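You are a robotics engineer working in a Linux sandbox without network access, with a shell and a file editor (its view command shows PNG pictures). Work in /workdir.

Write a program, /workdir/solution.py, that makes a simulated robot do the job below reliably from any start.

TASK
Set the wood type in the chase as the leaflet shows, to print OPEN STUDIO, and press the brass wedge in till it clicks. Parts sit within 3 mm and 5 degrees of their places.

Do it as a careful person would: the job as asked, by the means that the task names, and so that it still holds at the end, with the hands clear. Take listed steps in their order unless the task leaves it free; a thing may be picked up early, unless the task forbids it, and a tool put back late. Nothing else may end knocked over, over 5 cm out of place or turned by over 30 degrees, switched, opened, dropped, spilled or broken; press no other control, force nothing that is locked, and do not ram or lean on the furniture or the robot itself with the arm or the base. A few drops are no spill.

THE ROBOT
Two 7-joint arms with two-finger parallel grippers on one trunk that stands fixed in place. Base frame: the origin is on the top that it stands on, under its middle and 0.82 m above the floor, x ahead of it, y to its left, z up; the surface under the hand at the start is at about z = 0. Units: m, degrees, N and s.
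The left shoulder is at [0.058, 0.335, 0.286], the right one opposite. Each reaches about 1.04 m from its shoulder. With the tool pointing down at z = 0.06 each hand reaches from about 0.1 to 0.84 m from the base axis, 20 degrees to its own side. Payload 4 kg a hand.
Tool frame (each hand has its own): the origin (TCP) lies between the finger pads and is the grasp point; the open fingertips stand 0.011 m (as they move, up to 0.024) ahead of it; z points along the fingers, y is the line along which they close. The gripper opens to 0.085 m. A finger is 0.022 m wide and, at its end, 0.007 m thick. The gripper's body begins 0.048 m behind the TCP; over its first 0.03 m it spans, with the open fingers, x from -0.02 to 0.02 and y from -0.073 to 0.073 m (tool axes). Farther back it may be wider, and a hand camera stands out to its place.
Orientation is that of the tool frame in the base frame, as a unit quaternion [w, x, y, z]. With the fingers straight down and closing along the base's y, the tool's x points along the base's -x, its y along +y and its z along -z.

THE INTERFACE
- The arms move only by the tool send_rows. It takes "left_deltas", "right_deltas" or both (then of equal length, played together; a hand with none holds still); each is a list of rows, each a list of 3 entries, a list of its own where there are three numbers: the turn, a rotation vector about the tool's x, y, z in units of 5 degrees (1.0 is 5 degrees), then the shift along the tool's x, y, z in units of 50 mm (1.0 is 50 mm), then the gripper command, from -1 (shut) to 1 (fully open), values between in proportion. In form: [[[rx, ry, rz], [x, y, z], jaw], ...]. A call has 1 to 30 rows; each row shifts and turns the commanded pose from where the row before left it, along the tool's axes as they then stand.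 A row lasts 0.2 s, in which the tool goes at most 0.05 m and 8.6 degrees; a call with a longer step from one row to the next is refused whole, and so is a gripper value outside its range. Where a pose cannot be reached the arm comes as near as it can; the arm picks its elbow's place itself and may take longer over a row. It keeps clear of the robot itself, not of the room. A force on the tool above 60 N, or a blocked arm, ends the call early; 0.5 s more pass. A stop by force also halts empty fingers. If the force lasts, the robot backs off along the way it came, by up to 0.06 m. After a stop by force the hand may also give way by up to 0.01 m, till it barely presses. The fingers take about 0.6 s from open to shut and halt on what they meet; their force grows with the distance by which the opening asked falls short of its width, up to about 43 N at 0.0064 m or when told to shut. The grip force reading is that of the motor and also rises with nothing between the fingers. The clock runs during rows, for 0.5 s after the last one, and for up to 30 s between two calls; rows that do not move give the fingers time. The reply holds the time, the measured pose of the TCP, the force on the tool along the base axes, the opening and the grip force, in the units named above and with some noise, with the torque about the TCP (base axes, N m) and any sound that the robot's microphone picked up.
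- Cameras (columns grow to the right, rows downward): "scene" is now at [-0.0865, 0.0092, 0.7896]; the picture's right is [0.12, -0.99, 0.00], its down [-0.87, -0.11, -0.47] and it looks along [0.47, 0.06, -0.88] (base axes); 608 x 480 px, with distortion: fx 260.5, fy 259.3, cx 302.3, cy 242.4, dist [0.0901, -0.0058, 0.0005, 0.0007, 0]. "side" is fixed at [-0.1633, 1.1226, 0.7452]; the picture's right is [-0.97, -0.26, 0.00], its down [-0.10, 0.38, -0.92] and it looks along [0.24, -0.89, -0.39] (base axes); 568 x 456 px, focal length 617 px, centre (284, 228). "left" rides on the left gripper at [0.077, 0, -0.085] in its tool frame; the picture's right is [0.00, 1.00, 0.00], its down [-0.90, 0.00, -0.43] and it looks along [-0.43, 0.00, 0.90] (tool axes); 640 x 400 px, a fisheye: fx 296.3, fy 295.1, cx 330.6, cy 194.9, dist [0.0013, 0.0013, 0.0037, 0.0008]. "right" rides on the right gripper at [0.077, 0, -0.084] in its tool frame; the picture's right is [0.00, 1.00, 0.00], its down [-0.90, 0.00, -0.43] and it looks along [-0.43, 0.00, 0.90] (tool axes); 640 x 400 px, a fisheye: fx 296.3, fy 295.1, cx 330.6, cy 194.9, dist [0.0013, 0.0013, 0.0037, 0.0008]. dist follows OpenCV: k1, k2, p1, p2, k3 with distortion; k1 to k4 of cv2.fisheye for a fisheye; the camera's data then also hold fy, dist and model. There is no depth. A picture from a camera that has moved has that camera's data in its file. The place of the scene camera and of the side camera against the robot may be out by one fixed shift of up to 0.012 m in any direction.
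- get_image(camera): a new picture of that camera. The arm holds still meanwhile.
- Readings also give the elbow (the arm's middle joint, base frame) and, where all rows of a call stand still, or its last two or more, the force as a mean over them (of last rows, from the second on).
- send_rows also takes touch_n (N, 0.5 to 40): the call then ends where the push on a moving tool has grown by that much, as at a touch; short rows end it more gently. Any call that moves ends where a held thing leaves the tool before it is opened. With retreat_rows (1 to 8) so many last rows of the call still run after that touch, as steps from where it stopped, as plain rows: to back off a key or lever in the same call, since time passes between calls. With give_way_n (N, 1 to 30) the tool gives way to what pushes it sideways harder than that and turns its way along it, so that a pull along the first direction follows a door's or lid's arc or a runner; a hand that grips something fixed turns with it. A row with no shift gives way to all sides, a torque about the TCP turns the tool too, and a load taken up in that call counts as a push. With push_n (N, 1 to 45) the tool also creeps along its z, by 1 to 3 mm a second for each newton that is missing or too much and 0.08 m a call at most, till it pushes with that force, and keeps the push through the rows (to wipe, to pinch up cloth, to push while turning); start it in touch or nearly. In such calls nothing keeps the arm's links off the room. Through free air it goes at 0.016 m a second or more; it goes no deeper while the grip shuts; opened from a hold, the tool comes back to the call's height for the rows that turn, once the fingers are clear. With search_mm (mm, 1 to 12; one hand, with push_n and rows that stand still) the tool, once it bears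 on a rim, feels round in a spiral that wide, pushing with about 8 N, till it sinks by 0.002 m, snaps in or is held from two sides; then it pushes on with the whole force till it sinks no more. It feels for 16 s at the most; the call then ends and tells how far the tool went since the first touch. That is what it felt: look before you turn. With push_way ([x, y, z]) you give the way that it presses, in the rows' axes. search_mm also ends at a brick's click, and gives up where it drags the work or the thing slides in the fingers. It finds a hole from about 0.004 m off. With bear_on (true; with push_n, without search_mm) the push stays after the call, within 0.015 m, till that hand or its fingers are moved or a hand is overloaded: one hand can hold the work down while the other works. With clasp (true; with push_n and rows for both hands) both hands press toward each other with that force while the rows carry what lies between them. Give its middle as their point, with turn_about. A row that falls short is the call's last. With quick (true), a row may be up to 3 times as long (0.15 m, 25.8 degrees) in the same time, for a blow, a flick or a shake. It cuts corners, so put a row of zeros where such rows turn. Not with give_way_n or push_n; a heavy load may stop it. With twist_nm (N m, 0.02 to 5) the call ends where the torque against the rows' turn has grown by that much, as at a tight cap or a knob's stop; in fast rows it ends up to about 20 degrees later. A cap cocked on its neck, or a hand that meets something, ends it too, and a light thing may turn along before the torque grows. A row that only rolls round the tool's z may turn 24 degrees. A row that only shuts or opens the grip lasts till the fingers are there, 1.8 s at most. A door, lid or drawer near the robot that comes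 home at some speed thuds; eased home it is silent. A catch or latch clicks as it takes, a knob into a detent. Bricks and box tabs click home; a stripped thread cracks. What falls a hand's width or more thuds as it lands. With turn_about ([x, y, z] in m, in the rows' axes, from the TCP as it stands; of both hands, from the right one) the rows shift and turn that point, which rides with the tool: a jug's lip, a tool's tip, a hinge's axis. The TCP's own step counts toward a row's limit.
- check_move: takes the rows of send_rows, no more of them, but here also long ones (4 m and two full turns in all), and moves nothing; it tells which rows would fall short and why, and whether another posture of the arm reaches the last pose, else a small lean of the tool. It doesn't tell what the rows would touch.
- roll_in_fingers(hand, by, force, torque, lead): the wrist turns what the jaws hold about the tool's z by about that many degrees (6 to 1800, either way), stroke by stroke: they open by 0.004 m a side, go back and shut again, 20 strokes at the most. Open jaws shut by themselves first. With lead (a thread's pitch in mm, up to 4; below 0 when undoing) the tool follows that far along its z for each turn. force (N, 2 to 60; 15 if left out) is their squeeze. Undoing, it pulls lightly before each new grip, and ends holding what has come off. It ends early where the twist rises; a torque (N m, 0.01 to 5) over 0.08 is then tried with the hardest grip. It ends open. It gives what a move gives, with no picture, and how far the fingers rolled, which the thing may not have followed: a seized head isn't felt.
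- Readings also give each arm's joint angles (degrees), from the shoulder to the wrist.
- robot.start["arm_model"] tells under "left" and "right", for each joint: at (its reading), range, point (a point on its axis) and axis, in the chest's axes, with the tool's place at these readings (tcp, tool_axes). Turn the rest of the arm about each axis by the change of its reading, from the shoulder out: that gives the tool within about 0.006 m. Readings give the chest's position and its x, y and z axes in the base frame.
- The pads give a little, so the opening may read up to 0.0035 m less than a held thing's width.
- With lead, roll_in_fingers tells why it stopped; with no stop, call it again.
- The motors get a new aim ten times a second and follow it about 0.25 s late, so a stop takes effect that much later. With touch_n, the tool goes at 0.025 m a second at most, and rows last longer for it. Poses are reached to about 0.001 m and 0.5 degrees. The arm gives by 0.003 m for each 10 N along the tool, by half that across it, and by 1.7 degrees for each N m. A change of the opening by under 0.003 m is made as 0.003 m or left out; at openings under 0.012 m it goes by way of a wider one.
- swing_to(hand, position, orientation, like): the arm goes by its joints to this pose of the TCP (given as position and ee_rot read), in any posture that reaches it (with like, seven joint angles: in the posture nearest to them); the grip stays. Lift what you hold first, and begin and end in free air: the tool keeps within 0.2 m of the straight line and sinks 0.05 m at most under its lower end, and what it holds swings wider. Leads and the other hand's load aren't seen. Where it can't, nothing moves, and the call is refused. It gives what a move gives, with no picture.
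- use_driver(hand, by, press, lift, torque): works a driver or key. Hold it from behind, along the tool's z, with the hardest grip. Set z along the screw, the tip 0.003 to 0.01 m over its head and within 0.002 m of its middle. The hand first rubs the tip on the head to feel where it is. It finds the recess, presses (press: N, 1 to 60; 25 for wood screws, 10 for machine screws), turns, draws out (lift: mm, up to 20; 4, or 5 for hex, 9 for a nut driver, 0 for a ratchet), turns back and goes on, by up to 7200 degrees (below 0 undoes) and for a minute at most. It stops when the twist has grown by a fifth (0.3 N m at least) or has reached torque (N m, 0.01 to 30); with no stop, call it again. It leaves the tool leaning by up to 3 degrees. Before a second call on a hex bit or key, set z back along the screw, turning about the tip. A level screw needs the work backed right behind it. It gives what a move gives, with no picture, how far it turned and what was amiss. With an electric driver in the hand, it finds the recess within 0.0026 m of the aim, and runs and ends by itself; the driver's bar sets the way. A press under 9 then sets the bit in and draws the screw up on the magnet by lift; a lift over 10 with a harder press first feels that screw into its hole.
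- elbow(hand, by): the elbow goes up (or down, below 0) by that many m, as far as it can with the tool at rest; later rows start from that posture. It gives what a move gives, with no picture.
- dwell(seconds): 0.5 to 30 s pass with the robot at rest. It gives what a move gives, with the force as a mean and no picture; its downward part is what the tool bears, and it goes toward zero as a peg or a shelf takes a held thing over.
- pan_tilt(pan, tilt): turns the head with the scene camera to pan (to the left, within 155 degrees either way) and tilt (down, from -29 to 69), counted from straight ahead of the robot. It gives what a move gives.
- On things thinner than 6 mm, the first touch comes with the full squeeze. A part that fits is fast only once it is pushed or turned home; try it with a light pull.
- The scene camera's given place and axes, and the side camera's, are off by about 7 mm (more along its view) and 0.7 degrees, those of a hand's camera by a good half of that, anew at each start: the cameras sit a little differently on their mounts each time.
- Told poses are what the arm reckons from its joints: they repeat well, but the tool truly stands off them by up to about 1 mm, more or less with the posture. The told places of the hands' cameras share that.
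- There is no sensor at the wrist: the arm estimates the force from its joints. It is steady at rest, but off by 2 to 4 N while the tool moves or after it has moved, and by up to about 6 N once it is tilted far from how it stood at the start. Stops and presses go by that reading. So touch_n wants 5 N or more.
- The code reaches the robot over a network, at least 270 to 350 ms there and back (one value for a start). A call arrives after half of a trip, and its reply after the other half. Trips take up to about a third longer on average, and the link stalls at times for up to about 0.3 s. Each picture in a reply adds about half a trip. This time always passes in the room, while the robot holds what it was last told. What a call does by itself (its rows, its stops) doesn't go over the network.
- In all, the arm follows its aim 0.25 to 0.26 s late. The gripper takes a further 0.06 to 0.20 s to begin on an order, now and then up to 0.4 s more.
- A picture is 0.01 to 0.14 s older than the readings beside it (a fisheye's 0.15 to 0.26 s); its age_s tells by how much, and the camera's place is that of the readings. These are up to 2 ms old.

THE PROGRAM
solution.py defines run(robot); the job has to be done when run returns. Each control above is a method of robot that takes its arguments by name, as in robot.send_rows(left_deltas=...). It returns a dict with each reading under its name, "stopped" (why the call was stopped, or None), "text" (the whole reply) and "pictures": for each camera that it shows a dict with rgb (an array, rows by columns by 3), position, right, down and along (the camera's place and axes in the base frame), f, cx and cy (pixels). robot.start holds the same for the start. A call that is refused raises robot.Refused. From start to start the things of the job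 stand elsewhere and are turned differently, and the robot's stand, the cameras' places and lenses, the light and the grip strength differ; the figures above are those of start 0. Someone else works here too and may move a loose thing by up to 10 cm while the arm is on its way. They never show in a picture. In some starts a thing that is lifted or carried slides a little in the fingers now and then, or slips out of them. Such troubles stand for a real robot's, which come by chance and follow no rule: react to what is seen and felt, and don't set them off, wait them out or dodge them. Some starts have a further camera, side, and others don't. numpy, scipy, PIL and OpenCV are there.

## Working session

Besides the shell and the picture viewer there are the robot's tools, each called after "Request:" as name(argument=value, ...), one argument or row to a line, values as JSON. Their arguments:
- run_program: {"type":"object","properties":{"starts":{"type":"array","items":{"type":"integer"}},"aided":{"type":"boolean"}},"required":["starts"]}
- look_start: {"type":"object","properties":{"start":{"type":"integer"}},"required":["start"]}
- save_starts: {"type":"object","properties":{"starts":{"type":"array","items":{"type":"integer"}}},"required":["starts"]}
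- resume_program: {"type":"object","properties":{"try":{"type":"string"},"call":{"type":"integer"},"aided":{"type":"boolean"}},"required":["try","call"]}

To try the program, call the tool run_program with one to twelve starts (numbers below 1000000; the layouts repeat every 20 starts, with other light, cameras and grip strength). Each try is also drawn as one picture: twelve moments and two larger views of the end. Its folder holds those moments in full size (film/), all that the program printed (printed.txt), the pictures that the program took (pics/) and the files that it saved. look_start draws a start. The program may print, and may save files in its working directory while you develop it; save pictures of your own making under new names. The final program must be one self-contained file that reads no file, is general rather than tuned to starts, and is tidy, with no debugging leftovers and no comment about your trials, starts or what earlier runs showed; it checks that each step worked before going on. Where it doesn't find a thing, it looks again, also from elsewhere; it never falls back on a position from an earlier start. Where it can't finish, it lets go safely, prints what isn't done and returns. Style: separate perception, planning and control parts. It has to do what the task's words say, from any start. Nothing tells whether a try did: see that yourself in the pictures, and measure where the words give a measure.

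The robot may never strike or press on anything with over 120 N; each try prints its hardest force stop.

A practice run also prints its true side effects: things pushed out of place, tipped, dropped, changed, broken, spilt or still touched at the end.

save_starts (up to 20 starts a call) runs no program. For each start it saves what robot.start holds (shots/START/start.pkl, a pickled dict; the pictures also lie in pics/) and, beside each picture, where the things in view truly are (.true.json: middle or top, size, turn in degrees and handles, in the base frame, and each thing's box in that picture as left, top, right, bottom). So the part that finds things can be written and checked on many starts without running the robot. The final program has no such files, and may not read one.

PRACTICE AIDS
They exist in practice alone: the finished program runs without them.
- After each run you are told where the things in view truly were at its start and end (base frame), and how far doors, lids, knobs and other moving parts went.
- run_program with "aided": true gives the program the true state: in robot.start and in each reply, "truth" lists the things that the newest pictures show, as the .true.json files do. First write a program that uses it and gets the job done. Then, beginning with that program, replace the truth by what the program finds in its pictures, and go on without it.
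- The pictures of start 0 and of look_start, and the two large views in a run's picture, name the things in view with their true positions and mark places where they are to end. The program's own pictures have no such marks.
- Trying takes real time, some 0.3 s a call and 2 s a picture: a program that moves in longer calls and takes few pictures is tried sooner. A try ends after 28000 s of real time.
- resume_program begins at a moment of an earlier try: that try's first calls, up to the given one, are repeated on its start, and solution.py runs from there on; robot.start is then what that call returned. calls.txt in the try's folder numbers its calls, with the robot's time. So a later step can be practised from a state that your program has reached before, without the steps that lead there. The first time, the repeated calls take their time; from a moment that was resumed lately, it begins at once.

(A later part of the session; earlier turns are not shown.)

```bash
cd /workdir; cat > summ.py <<'E'
import json,glob,pickle,sys
for s in range(20):
    th={}
    for c in ['scene','left','right','side']:
        try: d=json.load(open(f'shots/{s}/pics/000_{c}.true.json'))
        except: continue
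        for t in d['things']: th[(t['name'],tuple(t['centre']))]=t
    st=pickle.load(open(f'shots/{s}/start.pkl','rb'))
    print('==',s,st['left_position'],st['right_position'],st['head pan, tilt'],st['chest position'],list(st['pictures']))
    for k,t in th.items():
        print('   ',t['name'],t['centre'],t['size'],t['yaw'],t['foot_top_z'])
E
python3 summ.py | head -330
```

```text
== 0 [0.4839, 0.2473, 0.3112] [0.4428, -0.1227, 0.2845] [7.1, 61.8] [0.0, -0.0001, 0.2858] ['scene', 'right', 'left', 'side']
    type chase [0.29, -0.013, 0.034] [0.226, 0.178, 0.015] -92.0 [0.026, 0.041]
    letter o block [0.298, 0.207, 0.038] [0.03, 0.04, 0.023] -92.0 [0.026, 0.049]
    letter p block [0.375, 0.334, 0.038] [0.03, 0.04, 0.023] -92.0 [0.026, 0.049]
    letter e block [0.223, 0.145, 0.038] [0.03, 0.04, 0.023] -92.0 [0.026, 0.049]
    letter n block [0.3, 0.272, 0.038] [0.03, 0.04, 0.023] -92.0 [0.026, 0.049]
    letter s block [0.231, 0.34, 0.038] [0.03, 0.04, 0.023] -92.0 [0.026, 0.049]
    letter t block [0.367, 0.139, 0.038] [0.03, 0.04, 0.023] -92.0 [0.026, 0.049]
    letter u block [0.372, 0.269, 0.038] [0.03, 0.04, 0.023] -92.0 [0.026, 0.049]
    letter d block [0.228, 0.275, 0.038] [0.03, 0.04, 0.023] -92.0 [0.026, 0.049]
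    letter i block [0.295, 0.142, 0.038] [0.014, 0.04, 0.023] -92.0 [0.026, 0.049]
    letter o block [0.226, 0.21, 0.038] [0.03, 0.04, 0.023] -92.0 [0.026, 0.049]
    end spacer [0.353, -0.19, 0.036] [0.044, 0.04, 0.019] -92.0 [0.026, 0.045]
    spacing strip [0.275, -0.272, 0.036] [0.165, 0.016, 0.019] -92.0 [0.026, 0.045]
    locking wedge [0.21, -0.27, 0.037] [0.164, 0.02, 0.022] -92.0 [0.026, 0.049]
    type setting leaflet [0.52, -0.134, 0.143] [0.42, 0.145, 0.287] -91.0 [0.0, 0.287]
    filbert brush [0.648, 0.253, 0.144] [0.02, 0.01, 0.28] 126.0 [0.004, 0.284]
== 1 [0.4088, 0.6318, 0.2983] [0.3718, 0.0549, 0.2421] [16.9, 62.8] [-0.0001, 0.0002, 0.2857] ['scene', 'right', 'left', 'side']
    type chase [0.292, 0.147, 0.034] [0.226, 0.178, 0.015] -89.0 [0.026, 0.041]
    letter o block [0.288, 0.367, 0.038] [0.03, 0.04, 0.023] -89.0 [0.026, 0.049]
    letter p block [0.358, 0.498, 0.038] [0.03, 0.04, 0.023] -89.0 [0.026, 0.049]
    letter e block [0.217, 0.301, 0.038] [0.03, 0.04, 0.023] -89.0 [0.026, 0.049]
    letter n block [0.287, 0.432, 0.038] [0.03, 0.04, 0.023] -89.0 [0.026, 0.049]
    letter s block [0.214, 0.496, 0.038] [0.03, 0.04, 0.023] -89.0 [0.026, 0.049]
    letter t block [0.361, 0.303, 0.038] [0.03, 0.04, 0.023] -89.0 [0.026, 0.049]
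    letter u block [0.359, 0.433, 0.038] [0.03, 0.04, 0.023] -89.0 [0.026, 0.049]
    letter d block [0.215, 0.431, 0.038] [0.03, 0.04, 0.023] -89.0 [0.026, 0.049]
    letter i block [0.289, 0.302, 0.038] [0.014, 0.04, 0.023] -89.0 [0.026, 0.049]
    letter o block [0.216, 0.366, 0.038] [0.03, 0.04, 0.023] -89.0 [0.026, 0.049]
    end spacer [0.365, -0.027, 0.036] [0.044, 0.04, 0.019] -89.0 [0.026, 0.045]
    spacing strip [0.291, -0.113, 0.036] [0.165, 0.016, 0.019] -89.0 [0.026, 0.045]
    locking wedge [0.226, -0.114, 0.037] [0.164, 0.02, 0.022] -89.0 [0.026, 0.049]
    type setting leaflet [0.518, 0.001, 0.143] [0.42, 0.145, 0.287] -84.0 [0.0, 0.287]
    type board [0.292, 0.147, 0.013] [0.78, 0.22, 0.026] -89.0 [0.0, 0.026]
== 2 [0.3992, 0.4838, 0.3046] [0.3759, -0.0158, 0.347] [14.2, 62.8] [0.0001, -0.0001, 0.2858] ['scene', 'right', 'left', 'side']
    type chase [0.281, 0.081, 0.034] [0.226, 0.178, 0.015] -88.0 [0.026, 0.041]
    letter o block [0.273, 0.301, 0.038] [0.03, 0.04, 0.023] -88.0 [0.026, 0.049]
    letter p block [0.34, 0.434, 0.038] [0.03, 0.04, 0.023] -88.0 [0.026, 0.049]
    letter e block [0.204, 0.234, 0.038] [0.03, 0.04, 0.023] -88.0 [0.026, 0.049]
    letter n block [0.271, 0.366, 0.038] [0.03, 0.04, 0.023] -88.0 [0.026, 0.049]
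    letter s block [0.197, 0.428, 0.038] [0.03, 0.04, 0.023] -88.0 [0.026, 0.049]
    letter t block [0.348, 0.239, 0.038] [0.03, 0.04, 0.023] -88.0 [0.026, 0.049]
    letter u block [0.343, 0.369, 0.038] [0.03, 0.04, 0.023] -88.0 [0.026, 0.049]
    letter d block [0.199, 0.363, 0.038] [0.03, 0.04, 0.023] -88.0 [0.026, 0.049]
    letter i block [0.276, 0.236, 0.038] [0.014, 0.04, 0.023] -88.0 [0.026, 0.049]
    letter o block [0.201, 0.298, 0.038] [0.03, 0.04, 0.023] -88.0 [0.026, 0.049]
    end spacer [0.358, -0.091, 0.036] [0.044, 0.04, 0.019] -88.0 [0.026, 0.045]
    spacing strip [0.286, -0.179, 0.036] [0.165, 0.016, 0.019] -88.0 [0.026, 0.045]
    locking wedge [0.221, -0.181, 0.037] [0.164, 0.02, 0.022] -88.0 [0.026, 0.049]
    muller [0.473, 0.485, 0.052] [0.07, 0.07, 0.104] -90.0 [0.0, 0.104]
    type setting leaflet [0.518, -0.035, 0.143] [0.42, 0.145, 0.287] -93.0 [0.0, 0.287]
== 3 [0.5229, 0.1463, 0.3256] [0.4721, -0.2694, 0.2806] [6.1, 68.8] [0.0, 0.0, 0.2858] ['scene', 'right', 'left', 'side']
    type chase [0.298, -0.072, 0.034] [0.226, 0.178, 0.015] -87.0 [0.026, 0.041]
    letter o block [0.288, 0.148, 0.038] [0.03, 0.04, 0.023] -87.0 [0.026, 0.049]
    letter p block [0.354, 0.281, 0.038] [0.03, 0.04, 0.023] -87.0 [0.026, 0.049]
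    letter e block [0.219, 0.08, 0.038] [0.03, 0.04, 0.023] -87.0 [0.026, 0.049]
    letter n block [0.285, 0.213, 0.038] [0.03, 0.04, 0.023] -87.0 [0.026, 0.049]
    letter s block [0.211, 0.275, 0.038] [0.03, 0.04, 0.023] -87.0 [0.026, 0.049]
    letter t block [0.363, 0.086, 0.038] [0.03, 0.04, 0.023] -87.0 [0.026, 0.049]
    letter u block [0.357, 0.216, 0.038] [0.03, 0.04, 0.023] -87.0 [0.026, 0.049]
    letter d block [0.213, 0.21, 0.038] [0.03, 0.04, 0.023] -87.0 [0.026, 0.049]
    letter i block [0.291, 0.083, 0.038] [0.014, 0.04, 0.023] -87.0 [0.026, 0.049]
    letter o block [0.216, 0.145, 0.038] [0.03, 0.04, 0.023] -87.0 [0.026, 0.049]
    end spacer [0.376, -0.243, 0.036] [0.044, 0.04, 0.019] -87.0 [0.026, 0.045]
    spacing strip [0.304, -0.332, 0.036] [0.165, 0.016, 0.019] -87.0 [0.026, 0.045]
    locking wedge [0.239, -0.334, 0.037] [0.164, 0.02, 0.022] -87.0 [0.026, 0.049]
    type setting leaflet [0.542, -0.21, 0.143] [0.42, 0.145, 0.287] -85.0 [0.0, 0.287]
    filbert brush [0.648, 0.203, 0.144] [0.02, 0.01, 0.28] 126.0 [0.004, 0.284]
== 4 [0.4468, 0.3101, 0.2848] [0.4496, -0.0957, 0.2946] [4.3, 61.5] [0.0002, 0.0001, 0.2858] ['scene', 'right', 'left', 'side']
    type chase [0.273, 0.004, 0.034] [0.226, 0.178, 0.015] -89.0 [0.026, 0.041]
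    letter o block [0.268, 0.224, 0.038] [0.03, 0.04, 0.023] -89.0 [0.026, 0.049]
    letter p block [0.337, 0.356, 0.038] [0.03, 0.04, 0.023] -89.0 [0.026, 0.049]
    letter e block [0.198, 0.157, 0.038] [0.03, 0.04, 0.023] -89.0 [0.026, 0.049]
    letter n block [0.267, 0.289, 0.038] [0.03, 0.04, 0.023] -89.0 [0.026, 0.049]
    letter s block [0.193, 0.352, 0.038] [0.03, 0.04, 0.023] -89.0 [0.026, 0.049]
    letter t block [0.342, 0.161, 0.038] [0.03, 0.04, 0.023] -89.0 [0.026, 0.049]
    letter u block [0.339, 0.291, 0.038] [0.03, 0.04, 0.023] -89.0 [0.026, 0.049]
    letter d block [0.195, 0.287, 0.038] [0.03, 0.04, 0.023] -89.0 [0.026, 0.049]
    letter i block [0.27, 0.159, 0.038] [0.014, 0.04, 0.023] -89.0 [0.026, 0.049]
    letter o block [0.196, 0.222, 0.038] [0.03, 0.04, 0.023] -89.0 [0.026, 0.049]
    end spacer [0.347, -0.169, 0.036] [0.044, 0.04, 0.019] -89.0 [0.026, 0.045]
    spacing strip [0.274, -0.256, 0.036] [0.165, 0.016, 0.019] -89.0 [0.026, 0.045]
    locking wedge [0.209, -0.257, 0.037] [0.164, 0.02, 0.022] -89.0 [0.026, 0.049]
    type setting leaflet [0.487, -0.111, 0.143] [0.42, 0.145, 0.287] -91.0 [0.0, 0.287]
    filbert brush [0.648, 0.253, 0.144] [0.02, 0.01, 0.28] 126.0 [0.004, 0.284]
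== 5 [0.4276, 0.5219, 0.3712] [0.3737, 0.0389, 0.2886] [12.4, 62.7] [-0.0, -0.0, 0.2857] ['scene', 'right', 'left', 'side']
    type chase [0.28, 0.088, 0.034] [0.226, 0.178, 0.015] -92.0 [0.026, 0.041]
    letter o block [0.287, 0.308, 0.038] [0.03, 0.04, 0.023] -92.0 [0.026, 0.049]
    letter p block [0.363, 0.435, 0.038] [0.03, 0.04, 0.023] -92.0 [0.026, 0.049]
    letter e block [0.213, 0.245, 0.038] [0.03, 0.04, 0.023] -92.0 [0.026, 0.049]
    letter n block [0.289, 0.373, 0.038] [0.03, 0.04, 0.023] -92.0 [0.026, 0.049]
    letter s block [0.219, 0.44, 0.038] [0.03, 0.04, 0.023] -92.0 [0.026, 0.049]
    letter t block [0.357, 0.24, 0.038] [0.03, 0.04, 0.023] -92.0 [0.026, 0.049]
    letter u block [0.361, 0.37, 0.038] [0.03, 0.04, 0.023] -92.0 [0.026, 0.049]
    letter d block [0.217, 0.375, 0.038] [0.03, 0.04, 0.023] -92.0 [0.026, 0.049]
    letter i block [0.285, 0.243, 0.038] [0.014, 0.04, 0.023] -92.0 [0.026, 0.049]
    letter o block [0.215, 0.31, 0.038] [0.03, 0.04, 0.023] -92.0 [0.026, 0.049]
    end spacer [0.344, -0.089, 0.036] [0.044, 0.04, 0.019] -92.0 [0.026, 0.045]
    spacing strip [0.266, -0.172, 0.036] [0.165, 0.016, 0.019] -92.0 [0.026, 0.045]
    locking wedge [0.201, -0.17, 0.037] [0.164, 0.02, 0.022] -92.0 [0.026, 0.049]
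    type setting leaflet [0.534, -0.006, 0.143] [0.42, 0.145, 0.287] -91.0 [0.0, 0.287]
    type board [0.28, 0.088, 0.013] [0.78, 0.22, 0.026] -92.0 [0.0, 0.026]
== 6 [0.4714, 0.2703, 0.3067] [0.4326, -0.1563, 0.2896] [-0.2, 62.1] [-0.0, -0.0002, 0.2857] ['scene', 'right', 'left', 'side']
    type chase [0.292, -0.002, 0.034] [0.226, 0.178, 0.015] -88.0 [0.026, 0.041]
    letter o block [0.285, 0.218, 0.038] [0.03, 0.04, 0.023] -88.0 [0.026, 0.049]
    letter p block [0.352, 0.35, 0.038] [0.03, 0.04, 0.023] -88.0 [0.026, 0.049]
    letter e block [0.215, 0.15, 0.038] [0.03, 0.04, 0.023] -88.0 [0.026, 0.049]
    letter n block [0.282, 0.283, 0.038] [0.03, 0.04, 0.023] -88.0 [0.026, 0.049]
    letter s block [0.208, 0.345, 0.038] [0.03, 0.04, 0.023] -88.0 [0.026, 0.049]
    letter t block [0.359, 0.155, 0.038] [0.03, 0.04, 0.023] -88.0 [0.026, 0.049]
    letter u block [0.354, 0.285, 0.038] [0.03, 0.04, 0.023] -88.0 [0.026, 0.049]
    letter d block [0.21, 0.28, 0.038] [0.03, 0.04, 0.023] -88.0 [0.026, 0.049]
    letter i block [0.287, 0.153, 0.038] [0.014, 0.04, 0.023] -88.0 [0.026, 0.049]
    letter o block [0.213, 0.215, 0.038] [0.03, 0.04, 0.023] -88.0 [0.026, 0.049]
    end spacer [0.368, -0.174, 0.036] [0.044, 0.04, 0.019] -88.0 [0.026, 0.045]
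    spacing strip [0.296, -0.262, 0.036] [0.165, 0.016, 0.019] -88.0 [0.026, 0.045]
    locking wedge [0.231, -0.264, 0.037] [0.164, 0.02, 0.022] -88.0 [0.026, 0.049]
    type setting leaflet [0.533, -0.106, 0.143] [0.42, 0.145, 0.287] -90.0 [0.0, 0.287]
    filbert brush [0.648, 0.253, 0.144] [0.02, 0.01, 0.28] 126.0 [0.004, 0.284]
== 7 [0.3867, 0.383, 0.3191] [0.4527, -0.0806, 0.2684] [11.5, 68.6] [0.0001, -0.0002, 0.2859] ['scene', 'right', 'left', 'side']
    type chase [0.27, 0.052, 0.034] [0.226, 0.178, 0.015] -90.0 [0.026, 0.041]
    letter o block [0.27, 0.272, 0.038] [0.03, 0.04, 0.023] -90.0 [0.026, 0.049]
    letter p block [0.342, 0.402, 0.038] [0.03, 0.04, 0.023] -90.0 [0.026, 0.049]
    letter e block [0.198, 0.207, 0.038] [0.03, 0.04, 0.023] -90.0 [0.026, 0.049]
    letter n block [0.27, 0.337, 0.038] [0.03, 0.04, 0.023] -90.0 [0.026, 0.049]
    letter s block [0.198, 0.402, 0.038] [0.03, 0.04, 0.023] -90.0 [0.026, 0.049]
    letter t block [0.342, 0.207, 0.038] [0.03, 0.04, 0.023] -90.0 [0.026, 0.049]
    letter u block [0.342, 0.337, 0.038] [0.03, 0.04, 0.023] -90.0 [0.026, 0.049]
    letter d block [0.198, 0.337, 0.038] [0.03, 0.04, 0.023] -90.0 [0.026, 0.049]
    letter i block [0.27, 0.207, 0.038] [0.014, 0.04, 0.023] -90.0 [0.026, 0.049]
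    letter o block [0.198, 0.272, 0.038] [0.03, 0.04, 0.023] -90.0 [0.026, 0.049]
    end spacer [0.34, -0.123, 0.036] [0.044, 0.04, 0.019] -90.0 [0.026, 0.045]
    spacing strip [0.265, -0.208, 0.036] [0.165, 0.016, 0.019] -90.0 [0.026, 0.045]
    locking wedge [0.2, -0.208, 0.037] [0.164, 0.02, 0.022] -90.0 [0.026, 0.049]
    type setting leaflet [0.482, -0.133, 0.143] [0.42, 0.145, 0.287] -94.0 [0.0, 0.287]
    paint bottle [0.633, -0.05, 0.078] [0.054, 0.054, 0.156] -100.0 [0.0, 0.156]
== 8 [0.4053, 0.4783, 0.3141] [0.3758, 0.0069, 0.3238] [16.3, 61.6] [0.0001, 0.0, 0.2858] ['scene', 'right', 'left', 'side']
    type chase [0.255, 0.131, 0.034] [0.226, 0.178, 0.015] -92.0 [0.026, 0.041]
    letter o block [0.264, 0.351, 0.038] [0.03, 0.04, 0.023] -92.0 [0.026, 0.049]
    letter p block [0.34, 0.478, 0.038] [0.03, 0.04, 0.023] -92.0 [0.026, 0.049]
    letter e block [0.189, 0.289, 0.038] [0.03, 0.04, 0.023] -92.0 [0.026, 0.049]
    letter n block [0.266, 0.416, 0.038] [0.03, 0.04, 0.023] -92.0 [0.026, 0.049]
    letter s block [0.197, 0.484, 0.038] [0.03, 0.04, 0.023] -92.0 [0.026, 0.049]
    letter t block [0.333, 0.283, 0.038] [0.03, 0.04, 0.023] -92.0 [0.026, 0.049]
    letter u block [0.338, 0.413, 0.038] [0.03, 0.04, 0.023] -92.0 [0.026, 0.049]
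    letter d block [0.194, 0.419, 0.038] [0.03, 0.04, 0.023] -92.0 [0.026, 0.049]
    letter i block [0.261, 0.286, 0.038] [0.014, 0.04, 0.023] -92.0 [0.026, 0.049]
    letter o block [0.192, 0.354, 0.038] [0.03, 0.04, 0.023] -92.0 [0.026, 0.049]
    end spacer [0.319, -0.046, 0.036] [0.044, 0.04, 0.019] -92.0 [0.026, 0.045]
    spacing strip [0.24, -0.128, 0.036] [0.165, 0.016, 0.019] -92.0 [0.026, 0.045]
    locking wedge [0.176, -0.126, 0.037] [0.164, 0.02, 0.022] -92.0 [0.026, 0.049]
    type setting leaflet [0.488, 0.039, 0.143] [0.42, 0.145, 0.287] -94.0 [0.0, 0.287]
    filbert brush [0.598, 0.403, 0.144] [0.02, 0.01, 0.28] 126.0 [0.004, 0.284]
== 9 [0.426, 0.4324, 0.3395] [0.374, 0.0431, 0.2421] [18.2, 65.3] [0.0001, -0.0001, 0.2858] ['scene', 'right', 'left', 'side']
    type chase [0.252, 0.097, 0.034] [0.226, 0.178, 0.015] -92.0 [0.026, 0.041]
    letter o block [0.259, 0.317, 0.038] [0.03, 0.04, 0.023] -92.0 [0.026, 0.049]
    letter p block [0.336, 0.444, 0.038] [0.03, 0.04, 0.023] -92.0 [0.026, 0.049]
    letter e block [0.185, 0.254, 0.038] [0.03, 0.04, 0.023] -92.0 [0.026, 0.049]
    letter n block [0.261, 0.382, 0.038] [0.03, 0.04, 0.023] -92.0 [0.026, 0.049]
    letter s block [0.192, 0.449, 0.038] [0.03, 0.04, 0.023] -92.0 [0.026, 0.049]
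    letter t block [0.329, 0.249, 0.038] [0.03, 0.04, 0.023] -92.0 [0.026, 0.049]
    letter u block [0.333, 0.379, 0.038] [0.03, 0.04, 0.023] -92.0 [0.026, 0.049]
    letter d block [0.189, 0.384, 0.038] [0.03, 0.04, 0.023] -92.0 [0.026, 0.049]
    letter i block [0.257, 0.252, 0.038] [0.014, 0.04, 0.023] -92.0 [0.026, 0.049]
    letter o block [0.187, 0.319, 0.038] [0.03, 0.04, 0.023] -92.0 [0.026, 0.049]
    end spacer [0.316, -0.08, 0.036] [0.044, 0.04, 0.019] -92.0 [0.026, 0.045]
    spacing strip [0.238, -0.163, 0.036] [0.165, 0.016, 0.019] -92.0 [0.026, 0.045]
    locking wedge [0.173, -0.161, 0.037] [0.164, 0.02, 0.022] -92.0 [0.026, 0.049]
    type setting leaflet [0.489, -0.073, 0.143] [0.42, 0.145, 0.287] -95.0 [0.0, 0.287]
    filbert brush [0.598, 0.353, 0.144] [0.02, 0.01, 0.28] 126.0 [0.004, 0.284]
== 10 [0.4239, 0.341, 0.3321] [0.3758, -0.0147, 0.2771] [5.6, 63.7] [-0.0, 0.0001, 0.2857] ['scene', 'right', 'left', 'side']
    type chase [0.297, 0.056, 0.034] [0.226, 0.178, 0.015] -90.0 [0.026, 0.041]
    letter o block [0.296, 0.276, 0.038] [0.03, 0.04, 0.023] -90.0 [0.026, 0.049]
    letter p block [0.367, 0.407, 0.038] [0.03, 0.04, 0.023] -90.0 [0.026, 0.049]
    letter e block [0.224, 0.211, 0.038] [0.03, 0.04, 0.023] -90.0 [0.026, 0.049]
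    letter n block [0.296, 0.341, 0.038] [0.03, 0.04, 0.023] -90.0 [0.026, 0.049]
    letter s block [0.223, 0.406, 0.038] [0.03, 0.04, 0.023] -90.0 [0.026, 0.049]
    letter t block [0.368, 0.212, 0.038] [0.03, 0.04, 0.023] -90.0 [0.026, 0.049]
    letter u block [0.368, 0.342, 0.038] [0.03, 0.04, 0.023] -90.0 [0.026, 0.049]
    letter d block [0.224, 0.341, 0.038] [0.03, 0.04, 0.023] -90.0 [0.026, 0.049]
    letter i block [0.296, 0.211, 0.038] [0.014, 0.04, 0.023] -90.0 [0.026, 0.049]
    letter o block [0.224, 0.276, 0.038] [0.03, 0.04, 0.023] -90.0 [0.026, 0.049]
    end spacer [0.368, -0.118, 0.036] [0.044, 0.04, 0.019] -90.0 [0.026, 0.045]
    spacing strip [0.293, -0.204, 0.036] [0.165, 0.016, 0.019] -90.0 [0.026, 0.045]
    locking wedge [0.228, -0.204, 0.037] [0.164, 0.02, 0.022] -90.0 [0.026, 0.049]
    type setting leaflet [0.508, -0.091, 0.143] [0.42, 0.145, 0.287] -91.0 [0.0, 0.287]
    type board [0.297, 0.056, 0.013] [0.78, 0.22, 0.026] -90.0 [0.0, 0.026]
== 11 [0.4909, 0.2328, 0.3516] [0.4329, -0.1549, 0.2647] [0.5, 63.6] [-0.0001, -0.0001, 0.2857] ['scene', 'right', 'left', 'side']
    type chase [0.271, 0.0, 0.034] [0.226, 0.178, 0.015] -90.0 [0.026, 0.041]
    letter o block [0.271, 0.22, 0.038] [0.03, 0.04, 0.023] -90.0 [0.026, 0.049]
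    letter p block [0.343, 0.35, 0.038] [0.03, 0.04, 0.023] -90.0 [0.026, 0.049]
    letter e block [0.199, 0.155, 0.038] [0.03, 0.04, 0.023] -90.0 [0.026, 0.049]
    letter n block [0.271, 0.285, 0.038] [0.03, 0.04, 0.023] -90.0 [0.026, 0.049]
    letter s block [0.199, 0.35, 0.038] [0.03, 0.04, 0.023] -90.0 [0.026, 0.049]
    letter t block [0.343, 0.155, 0.038] [0.03, 0.04, 0.023] -90.0 [0.026, 0.049]
    letter u block [0.343, 0.285, 0.038] [0.03, 0.04, 0.023] -90.0 [0.026, 0.049]
    letter d block [0.199, 0.285, 0.038] [0.03, 0.04, 0.023] -90.0 [0.026, 0.049]
    letter i block [0.271, 0.155, 0.038] [0.014, 0.04, 0.023] -90.0 [0.026, 0.049]
    letter o block [0.199, 0.22, 0.038] [0.03, 0.04, 0.023] -90.0 [0.026, 0.049]
    end spacer [0.341, -0.175, 0.036] [0.044, 0.04, 0.019] -90.0 [0.026, 0.045]
    spacing strip [0.266, -0.26, 0.036] [0.165, 0.016, 0.019] -90.0 [0.026, 0.045]
    locking wedge [0.201, -0.26, 0.037] [0.164, 0.02, 0.022] -90.0 [0.026, 0.049]
    type setting leaflet [0.488, -0.105, 0.143] [0.42, 0.145, 0.287] -95.0 [0.0, 0.287]
    filbert brush [0.598, 0.253, 0.144] [0.02, 0.01, 0.28] 126.0 [0.004, 0.284]
== 12 [0.4191, 0.3466, 0.3051] [0.3756, 0.0185, 0.3128] [18.0, 59.0] [0.0, 0.0001, 0.2857] ['scene', 'right', 'left', 'side']
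    type chase [0.3, 0.088, 0.034] [0.226, 0.178, 0.015] -87.0 [0.026, 0.041]
    letter o block [0.289, 0.308, 0.038] [0.03, 0.04, 0.023] -87.0 [0.026, 0.049]
    letter p block [0.354, 0.441, 0.038] [0.03, 0.04, 0.023] -87.0 [0.026, 0.049]
    letter e block [0.22, 0.239, 0.038] [0.03, 0.04, 0.023] -87.0 [0.026, 0.049]
    letter n block [0.285, 0.373, 0.038] [0.03, 0.04, 0.023] -87.0 [0.026, 0.049]
    letter s block [0.21, 0.434, 0.038] [0.03, 0.04, 0.023] -87.0 [0.026, 0.049]
    letter t block [0.364, 0.247, 0.038] [0.03, 0.04, 0.023] -87.0 [0.026, 0.049]
    letter u block [0.357, 0.377, 0.038] [0.03, 0.04, 0.023] -87.0 [0.026, 0.049]
    letter d block [0.213, 0.369, 0.038] [0.03, 0.04, 0.023] -87.0 [0.026, 0.049]
    letter i block [0.292, 0.243, 0.038] [0.014, 0.04, 0.023] -87.0 [0.026, 0.049]
    letter o block [0.217, 0.304, 0.038] [0.03, 0.04, 0.023] -87.0 [0.026, 0.049]
    end spacer [0.379, -0.083, 0.036] [0.044, 0.04, 0.019] -87.0 [0.026, 0.045]
    spacing strip [0.308, -0.172, 0.036] [0.165, 0.016, 0.019] -87.0 [0.026, 0.045]
    locking wedge [0.243, -0.175, 0.037] [0.164, 0.02, 0.022] -87.0 [0.026, 0.049]
    filbert brush [0.648, 0.353, 0.144] [0.02, 0.01, 0.28] 126.0 [0.004, 0.284]
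    letter l block [0.36, 0.312, 0.038] [0.03, 0.04, 0.023] -87.0 [0.026, 0.049]
== 13 [0.4576, 0.2928, 0.2896] [0.4505, -0.0947, 0.2835] [12.6, 66.8] [0.0, 0.0, 0.2857] ['scene', 'right', 'left', 'side']
    type chase [0.306, 0.026, 0.034] [0.226, 0.178, 0.015] -90.0 [0.026, 0.041]
    letter o block [0.304, 0.246, 0.038] [0.03, 0.04, 0.023] -90.0 [0.026, 0.049]
    letter p block [0.375, 0.377, 0.038] [0.03, 0.04, 0.023] -90.0 [0.026, 0.049]
    letter e block [0.233, 0.181, 0.038] [0.03, 0.04, 0.023] -90.0 [0.026, 0.049]
    letter n block [0.304, 0.311, 0.038] [0.03, 0.04, 0.023] -90.0 [0.026, 0.049]
    letter s block [0.231, 0.376, 0.038] [0.03, 0.04, 0.023] -90.0 [0.026, 0.049]
    letter t block [0.377, 0.182, 0.038] [0.03, 0.04, 0.023] -90.0 [0.026, 0.049]
    letter u block [0.376, 0.312, 0.038] [0.03, 0.04, 0.023] -90.0 [0.026, 0.049]
    letter d block [0.232, 0.311, 0.038] [0.03, 0.04, 0.023] -90.0 [0.026, 0.049]
    letter i block [0.305, 0.181, 0.038] [0.014, 0.04, 0.023] -90.0 [0.026, 0.049]
    letter o block [0.232, 0.246, 0.038] [0.03, 0.04, 0.023] -90.0 [0.026, 0.049]
    end spacer [0.377, -0.148, 0.036] [0.044, 0.04, 0.019] -90.0 [0.026, 0.045]
    spacing strip [0.302, -0.234, 0.036] [0.165, 0.016, 0.019] -90.0 [0.026, 0.045]
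    locking wedge [0.237, -0.234, 0.037] [0.164, 0.02, 0.022] -90.0 [0.026, 0.049]
    type setting leaflet [0.541, -0.061, 0.143] [0.42, 0.145, 0.287] -87.0 [0.0, 0.287]
    filbert brush [0.648, 0.303, 0.144] [0.02, 0.01, 0.28] 126.0 [0.004, 0.284]
== 14 [0.433, 0.3286, 0.3228] [0.3755, -0.0264, 0.3144] [10.1, 62.5] [0.0, 0.0001, 0.2856] ['scene', 'right', 'left', 'side']
    type chase [0.305, 0.043, 0.034] [0.226, 0.178, 0.015] -89.0 [0.026, 0.041]
    letter o block [0.303, 0.263, 0.038] [0.03, 0.04, 0.023] -89.0 [0.026, 0.049]
    letter p block [0.374, 0.394, 0.038] [0.03, 0.04, 0.023] -89.0 [0.026, 0.049]
    letter e block [0.232, 0.198, 0.038] [0.03, 0.04, 0.023] -89.0 [0.026, 0.049]
    letter n block [0.302, 0.328, 0.038] [0.03, 0.04, 0.023] -89.0 [0.026, 0.049]
    letter s block [0.23, 0.393, 0.038] [0.03, 0.04, 0.023] -89.0 [0.026, 0.049]
    letter t block [0.376, 0.199, 0.038] [0.03, 0.04, 0.023] -89.0 [0.026, 0.049]
    letter u block [0.374, 0.329, 0.038] [0.03, 0.04, 0.023] -89.0 [0.026, 0.049]
    letter d block [0.23, 0.328, 0.038] [0.03, 0.04, 0.023] -89.0 [0.026, 0.049]
    letter i block [0.304, 0.198, 0.038] [0.014, 0.04, 0.023] -89.0 [0.026, 0.049]
    letter o block [0.231, 0.263, 0.038] [0.03, 0.04, 0.023] -89.0 [0.026, 0.049]
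    end spacer [0.377, -0.131, 0.036] [0.044, 0.04, 0.019] -89.0 [0.026, 0.045]
    spacing strip [0.303, -0.217, 0.036] [0.165, 0.016, 0.019] -89.0 [0.026, 0.045]
    locking wedge [0.238, -0.217, 0.037] [0.164, 0.02, 0.022] -89.0 [0.026, 0.049]
    filbert brush [0.648, 0.303, 0.144] [0.02, 0.01, 0.28] 126.0 [0.004, 0.284]
    type setting leaflet [0.543, -0.072, 0.143] [0.42, 0.145, 0.287] -93.0 [0.0, 0.287]
== 15 [0.3896, 0.2448, 0.372] [0.4458, -0.1128, 0.2982] [14.6, 68.8] [-0.0, -0.0, 0.2858] ['scene', 'right', 'left', 'side']
    type chase [0.271, 0.0, 0.034] [0.226, 0.178, 0.015] -90.0 [0.026, 0.041]
    letter o block [0.271, 0.22, 0.038] [0.03, 0.04, 0.023] -90.0 [0.026, 0.049]
    letter p block [0.343, 0.35, 0.038] [0.03, 0.04, 0.023] -90.0 [0.026, 0.049]
    letter e block [0.199, 0.155, 0.038] [0.03, 0.04, 0.023] -90.0 [0.026, 0.049]
    letter n block [0.271, 0.285, 0.038] [0.03, 0.04, 0.023] -90.0 [0.026, 0.049]
    letter s block [0.199, 0.35, 0.038] [0.03, 0.04, 0.023] -90.0 [0.026, 0.049]
    letter t block [0.343, 0.155, 0.038] [0.03, 0.04, 0.023] -90.0 [0.026, 0.049]
    letter u block [0.343, 0.285, 0.038] [0.03, 0.04, 0.023] -90.0 [0.026, 0.049]
    letter d block [0.199, 0.285, 0.038] [0.03, 0.04, 0.023] -90.0 [0.026, 0.049]
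    letter i block [0.271, 0.155, 0.038] [0.014, 0.04, 0.023] -90.0 [0.026, 0.049]
    letter o block [0.199, 0.22, 0.038] [0.03, 0.04, 0.023] -90.0 [0.026, 0.049]
    end spacer [0.341, -0.175, 0.036] [0.044, 0.04, 0.019] -90.0 [0.026, 0.045]
    spacing strip [0.266, -0.26, 0.036] [0.165, 0.016, 0.019] -90.0 [0.026, 0.045]
    locking wedge [0.201, -0.26, 0.037] [0.164, 0.02, 0.022] -90.0 [0.026, 0.049]
    type setting leaflet [0.485, -0.089, 0.143] [0.42, 0.145, 0.287] -94.0 [0.0, 0.287]
    filbert brush [0.598, 0.253, 0.144] [0.02, 0.01, 0.28] 126.0 [0.004, 0.284]
== 16 [0.4091, 0.4756, 0.362] [0.3761, 0.0025, 0.2915] [25.8, 52.9] [0.0001, 0.0, 0.2858] ['scene', 'right', 'left', 'side']
    type chase [0.296, 0.1, 0.034] [0.226, 0.178, 0.015] -89.0 [0.026, 0.041]
    letter o block [0.291, 0.32, 0.038] [0.03, 0.04, 0.023] -89.0 [0.026, 0.049]
    letter p block [0.359, 0.452, 0.038] [0.03, 0.04, 0.023] -89.0 [0.026, 0.049]
    letter e block [0.22, 0.253, 0.038] [0.03, 0.04, 0.023] -89.0 [0.026, 0.049]
    letter n block [0.289, 0.385, 0.038] [0.03, 0.04, 0.023] -89.0 [0.026, 0.049]
    letter s block [0.215, 0.448, 0.038] [0.03, 0.04, 0.023] -89.0 [0.026, 0.049]
    letter t block [0.364, 0.257, 0.038] [0.03, 0.04, 0.023] -89.0 [0.026, 0.049]
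    letter u block [0.361, 0.387, 0.038] [0.03, 0.04, 0.023] -89.0 [0.026, 0.049]
    letter d block [0.217, 0.383, 0.038] [0.03, 0.04, 0.023] -89.0 [0.026, 0.049]
    letter i block [0.292, 0.255, 0.038] [0.014, 0.04, 0.023] -89.0 [0.026, 0.049]
    letter o block [0.219, 0.318, 0.038] [0.03, 0.04, 0.023] -89.0 [0.026, 0.049]
    end spacer [0.371, -0.073, 0.036] [0.044, 0.04, 0.019] -89.0 [0.026, 0.045]
    spacing strip [0.298, -0.16, 0.036] [0.165, 0.016, 0.019] -89.0 [0.026, 0.045]
    locking wedge [0.233, -0.161, 0.037] [0.164, 0.02, 0.022] -89.0 [0.026, 0.049]
    type setting leaflet [0.532, -0.059, 0.143] [0.42, 0.145, 0.287] -94.0 [0.0, 0.287]
    type board [0.296, 0.1, 0.013] [0.78, 0.22, 0.026] -89.0 [0.0, 0.026]
== 17 [0.4675, 0.277, 0.3056] [0.4311, -0.1581, 0.3311] [-2.5, 62.1] [-0.0, -0.0002, 0.2858] ['scene', 'right', 'left', 'side']
    type chase [0.31, -0.013, 0.034] [0.226, 0.178, 0.015] -91.0 [0.026, 0.041]
    letter o block [0.313, 0.207, 0.038] [0.03, 0.04, 0.023] -91.0 [0.026, 0.049]
    letter p block [0.387, 0.337, 0.038] [0.03, 0.04, 0.023] -91.0 [0.026, 0.049]
    letter e block [0.24, 0.143, 0.038] [0.03, 0.04, 0.023] -91.0 [0.026, 0.049]
    letter n block [0.314, 0.272, 0.038] [0.03, 0.04, 0.023] -91.0 [0.026, 0.049]
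    letter s block [0.243, 0.338, 0.038] [0.03, 0.04, 0.023] -91.0 [0.026, 0.049]
    letter t block [0.384, 0.142, 0.038] [0.03, 0.04, 0.023] -91.0 [0.026, 0.049]
    letter u block [0.386, 0.272, 0.038] [0.03, 0.04, 0.023] -91.0 [0.026, 0.049]
    letter d block [0.242, 0.273, 0.038] [0.03, 0.04, 0.023] -91.0 [0.026, 0.049]
    letter i block [0.312, 0.142, 0.038] [0.014, 0.04, 0.023] -91.0 [0.026, 0.049]
    letter o block [0.241, 0.208, 0.038] [0.03, 0.04, 0.023] -91.0 [0.026, 0.049]
    end spacer [0.378, -0.188, 0.036] [0.044, 0.04, 0.019] -91.0 [0.026, 0.045]
    spacing strip [0.302, -0.272, 0.036] [0.165, 0.016, 0.019] -91.0 [0.026, 0.045]
    locking wedge [0.237, -0.272, 0.037] [0.164, 0.02, 0.022] -91.0 [0.026, 0.049]
    filbert brush [0.648, 0.253, 0.144] [0.02, 0.01, 0.28] 126.0 [0.004, 0.284]
    type setting leaflet [0.526, -0.149, 0.143] [0.42, 0.145, 0.287] -90.0 [0.0, 0.287]
== 18 [0.4537, 0.2994, 0.3677] [0.4297, -0.1637, 0.2628] [8.6, 68.2] [-0.0002, -0.0, 0.2858] ['scene', 'right', 'left', 'side']
    type chase [0.293, 0.005, 0.034] [0.226, 0.178, 0.015] -89.0 [0.026, 0.041]
    letter o block [0.289, 0.225, 0.038] [0.03, 0.04, 0.023] -89.0 [0.026, 0.049]
    letter p block [0.358, 0.357, 0.038] [0.03, 0.04, 0.023] -89.0 [0.026, 0.049]
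    letter e block [0.218, 0.159, 0.038] [0.03, 0.04, 0.023] -89.0 [0.026, 0.049]
    letter n block [0.288, 0.29, 0.038] [0.03, 0.04, 0.023] -89.0 [0.026, 0.049]
    letter s block [0.214, 0.354, 0.038] [0.03, 0.04, 0.023] -89.0 [0.026, 0.049]
    letter t block [0.362, 0.162, 0.038] [0.03, 0.04, 0.023] -89.0 [0.026, 0.049]
    letter u block [0.36, 0.292, 0.038] [0.03, 0.04, 0.023] -89.0 [0.026, 0.049]
    letter d block [0.216, 0.289, 0.038] [0.03, 0.04, 0.023] -89.0 [0.026, 0.049]
    letter i block [0.29, 0.16, 0.038] [0.014, 0.04, 0.023] -89.0 [0.026, 0.049]
    letter o block [0.217, 0.224, 0.038] [0.03, 0.04, 0.023] -89.0 [0.026, 0.049]
    end spacer [0.367, -0.168, 0.036] [0.044, 0.04, 0.019] -89.0 [0.026, 0.045]
    spacing strip [0.294, -0.255, 0.036] [0.165, 0.016, 0.019] -89.0 [0.026, 0.045]
    locking wedge [0.229, -0.256, 0.037] [0.164, 0.02, 0.022] -89.0 [0.026, 0.049]
    type setting leaflet [0.522, -0.149, 0.143] [0.42, 0.145, 0.287] -88.0 [0.0, 0.287]
    filbert brush [0.648, 0.253, 0.144] [0.02, 0.01, 0.28] 126.0 [0.004, 0.284]
== 19 [0.4554, 0.3724, 0.2707] [0.3733, -0.0481, 0.3463] [16.8, 54.1] [-0.0001, 0.0, 0.2858] ['scene', 'right', 'left', 'side']
    type chase [0.268, 0.043, 0.034] [0.226, 0.178, 0.015] -90.0 [0.026, 0.041]
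    letter o block [0.268, 0.263, 0.038] [0.03, 0.04, 0.023] -90.0 [0.026, 0.049]
    letter p block [0.339, 0.393, 0.038] [0.03, 0.04, 0.023] -90.0 [0.026, 0.049]
    letter e block [0.196, 0.198, 0.038] [0.03, 0.04, 0.023] -90.0 [0.026, 0.049]
    letter n block [0.267, 0.328, 0.038] [0.03, 0.04, 0.023] -90.0 [0.026, 0.049]
    letter s block [0.195, 0.393, 0.038] [0.03, 0.04, 0.023] -90.0 [0.026, 0.049]Traceback (most recent call last):
  File "/workdir/summ.py", line 11, in <module>
    print('   ',t['name'],t['centre'],t['size'],t['yaw'],t['foot_top_z'])
                                      ~^^^^^^^^
KeyError: 'size'
```

```bash
cd /workdir; python3 -c "
import cv2,numpy as np
for k in range(2):
    ims=[]
    for s in range(k*10,k*10+10):
        im=cv2.imread(f'shots/{s}/pics/000_scene.png')
        im=im[80:380,100:520].copy()
        cv2.putText(im,str(s),(5,25),0,1,(0,255,0),2)
        ims.append(im)
    ims+= [ims[0]*0]*2
    cv2.imwrite(f'pics/m{k}.png',np.vstack([np.hstack(ims[i*4:i*4+4]) for i in range(3)]))
"
```

```text
(no output)
```

View /workdir/pics/m0.png

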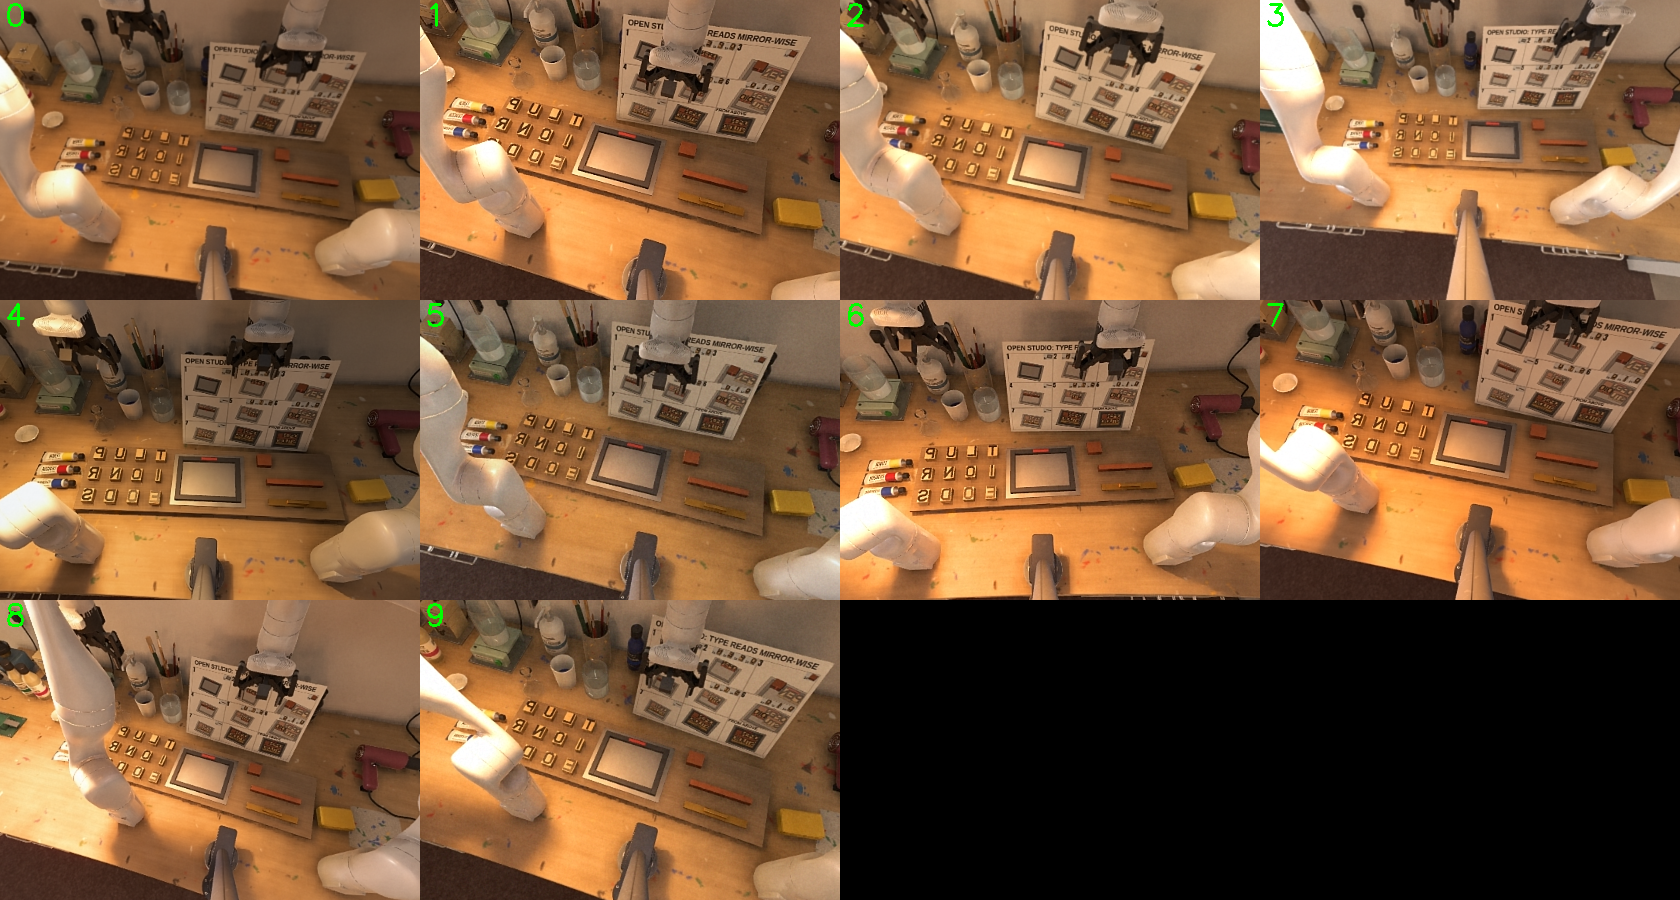

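```bash
cd /workdir; python3 -c "
import json
d=json.load(open('shots/19/pics/000_scene.true.json'))
print([t for t in d['things'] if 'size' not in t])
"
python3 -c "
import cv2
im=cv2.imread('shots/0/pics/000_right.png')
cv2.imwrite('pics/a.png',cv2.resize(im[::-1,::-1],None,fx=2,fy=2,interpolation=cv2.INTER_CUBIC))
"
```

```text
[{'name': 'medium bottle pump', 'centre': [0.61, 0.435, 0.163], 'handles': [[0.623, 0.435, 0.173]], 'moves': 'slides', 'axis': [0.0, 0.0, -1.0], 'now': -0.0, 'shut_open': [0.0, 0.014], 'box': [244, 166, 257, 187]}]
```

View /workdir/pics/a.png

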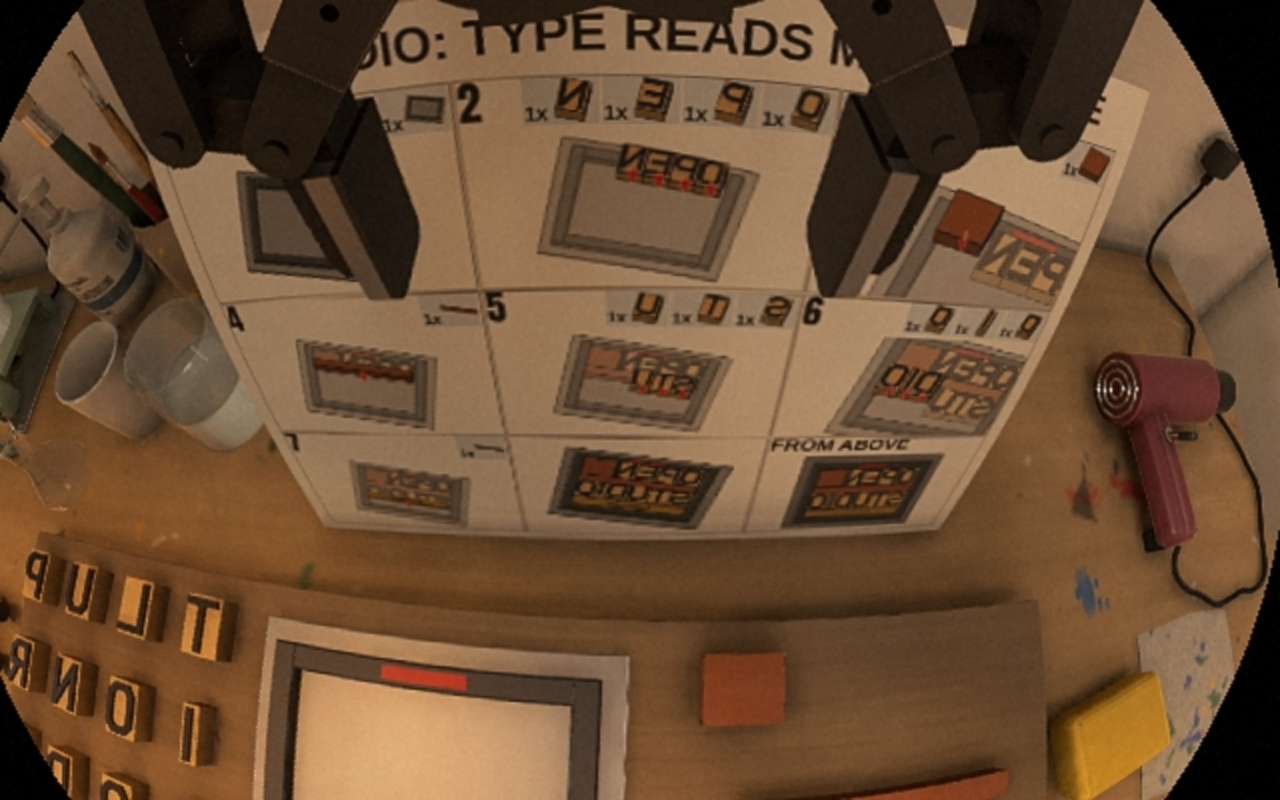

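```bash
cd /workdir; mkdir -p dev; cat > dev/base.py <<'E'
import numpy as np, cv2, pickle
from scipy.spatial.transform import Rotation as Rot
DOWN=np.array([[-1.,0,0],[0,1,0],[0,0,-1]])
def rz(d): return Rot.from_euler('z',d,degrees=True).as_matrix()
def ry(d): return Rot.from_euler('y',d,degrees=True).as_matrix()
def rx(d): return Rot.from_euler('x',d,degrees=True).as_matrix()
def q2m(q): return Rot.from_quat([q[1],q[2],q[3],q[0]]).as_matrix()
class A:
    def __init__(s,robot):
        s.r=robot; s.last=robot.start; s.jaw={'left':1.,'right':1.}; s.n=0
    def pose(s,h): return np.array(s.last[h+'_position']),q2m(s.last[h+'_ee_rot'])
    def rows(s,h,p,R,step=0.04,ang=8.,jaw=None,frm=None):
        p0,R0=frm or s.pose(h)
        rv=Rot.from_matrix(R0.T@R).as_rotvec()
        n=int(max(1,np.ceil(np.linalg.norm(p-p0)/step),np.ceil(np.degrees(np.linalg.norm(rv))/ang)))
        out=[];Rc=R0
        j=s.jaw[h] if jaw is None else jaw
        for i in range(n):
            out.append([(np.degrees(rv)/n/5).tolist(),(Rc.T@(p-p0)/n/0.05).tolist(),j])
            Rc=Rc@Rot.from_rotvec(rv/n).as_matrix()
        return out
    def send(s,h,rows,**k):
        for i in range(0,len(rows),30):
            s.last=s.r.send_rows(**{h+'_deltas':rows[i:i+30]},**k)
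        s.jaw[h]=rows[-1][2]
        return s.last
    def go(s,h,p,R,step=0.04,ang=8.,jaw=None,**k):
        p=np.array(p,float)
        r=s.send(h,s.rows(h,p,R,step,ang,jaw),**k)
        p1,R1=s.pose(h)
        print(h,'t',r['clock'],'to',np.round(p,4),'err',np.round((p1-p)*1000,1),np.round(np.degrees(Rot.from_matrix(R1@R.T).as_rotvec()),1),'F',r[h+'_wrist_force'],'w',r[h+'_grip_width'],r[h+'_finger_force'],'stop',r['stopped'],list(r.get('pictures',{})))
        return r
    def grip(s,h,w):
        j=float(np.clip(w/0.085*2-1,-1,1))
        r=s.send(h,[[[0,0,0],[0,0,0],j]])
        print(h,'grip',w,r[h+'_grip_width'],r[h+'_finger_force'],r['stopped'])
        return r
    def pic(s,c,name=None):
        r=s.r.get_image(camera=c)
        s.n+=1
        pickle.dump(r,open(f'{name or s.n}.pkl','wb'))
        return r
E
cat > dev/e1.py <<'E'
def run(robot):
    a=A(robot)
    print(robot.start.get('truth'))
    r=a.go('right',[0.3,-0.14,0.30],DOWN)
    print(r['text']); print(r.keys())
    for y in (-0.02,-0.134,-0.25):
        for z in (0.19,0.10):
            a.go('right',[0.39+ (z-0.1)*0.4,y,z],ry(-40)@DOWN)
            r=a.pic('right')
    print(r['text']); print(r.keys())
    a.go('right',[0.3,-0.25,0.2],DOWN)
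    a.go('right',[0.27,-0.25,0.12],DOWN); a.pic('right')
    a.go('right',[0.21,-0.27,0.085],DOWN); a.pic('right')
    a.go('right',[0.21,-0.27,0.085],rz(90)@DOWN); a.pic('right')
    a.go('right',[0.29,-0.013,0.14],DOWN); a.pic('right')
    a.go('right',[0.33,-0.013,0.075],DOWN); a.pic('right')
    a.go('right',[0.25,-0.013,0.075],DOWN); a.pic('right')
    a.go('right',[0.3,-0.25,0.25],DOWN)
    a.go('left',[0.29,0.24,0.25],DOWN); a.pic('left')
    a.go('left',[0.29,0.24,0.14],DOWN); a.pic('left')
    a.go('left',[0.298,0.207,0.08],DOWN); a.pic('left')
    a.go('left',[0.29,0.24,0.25],DOWN)
E
cat dev/base.py dev/e1.py > solution.py
```

```text
(no output)
```

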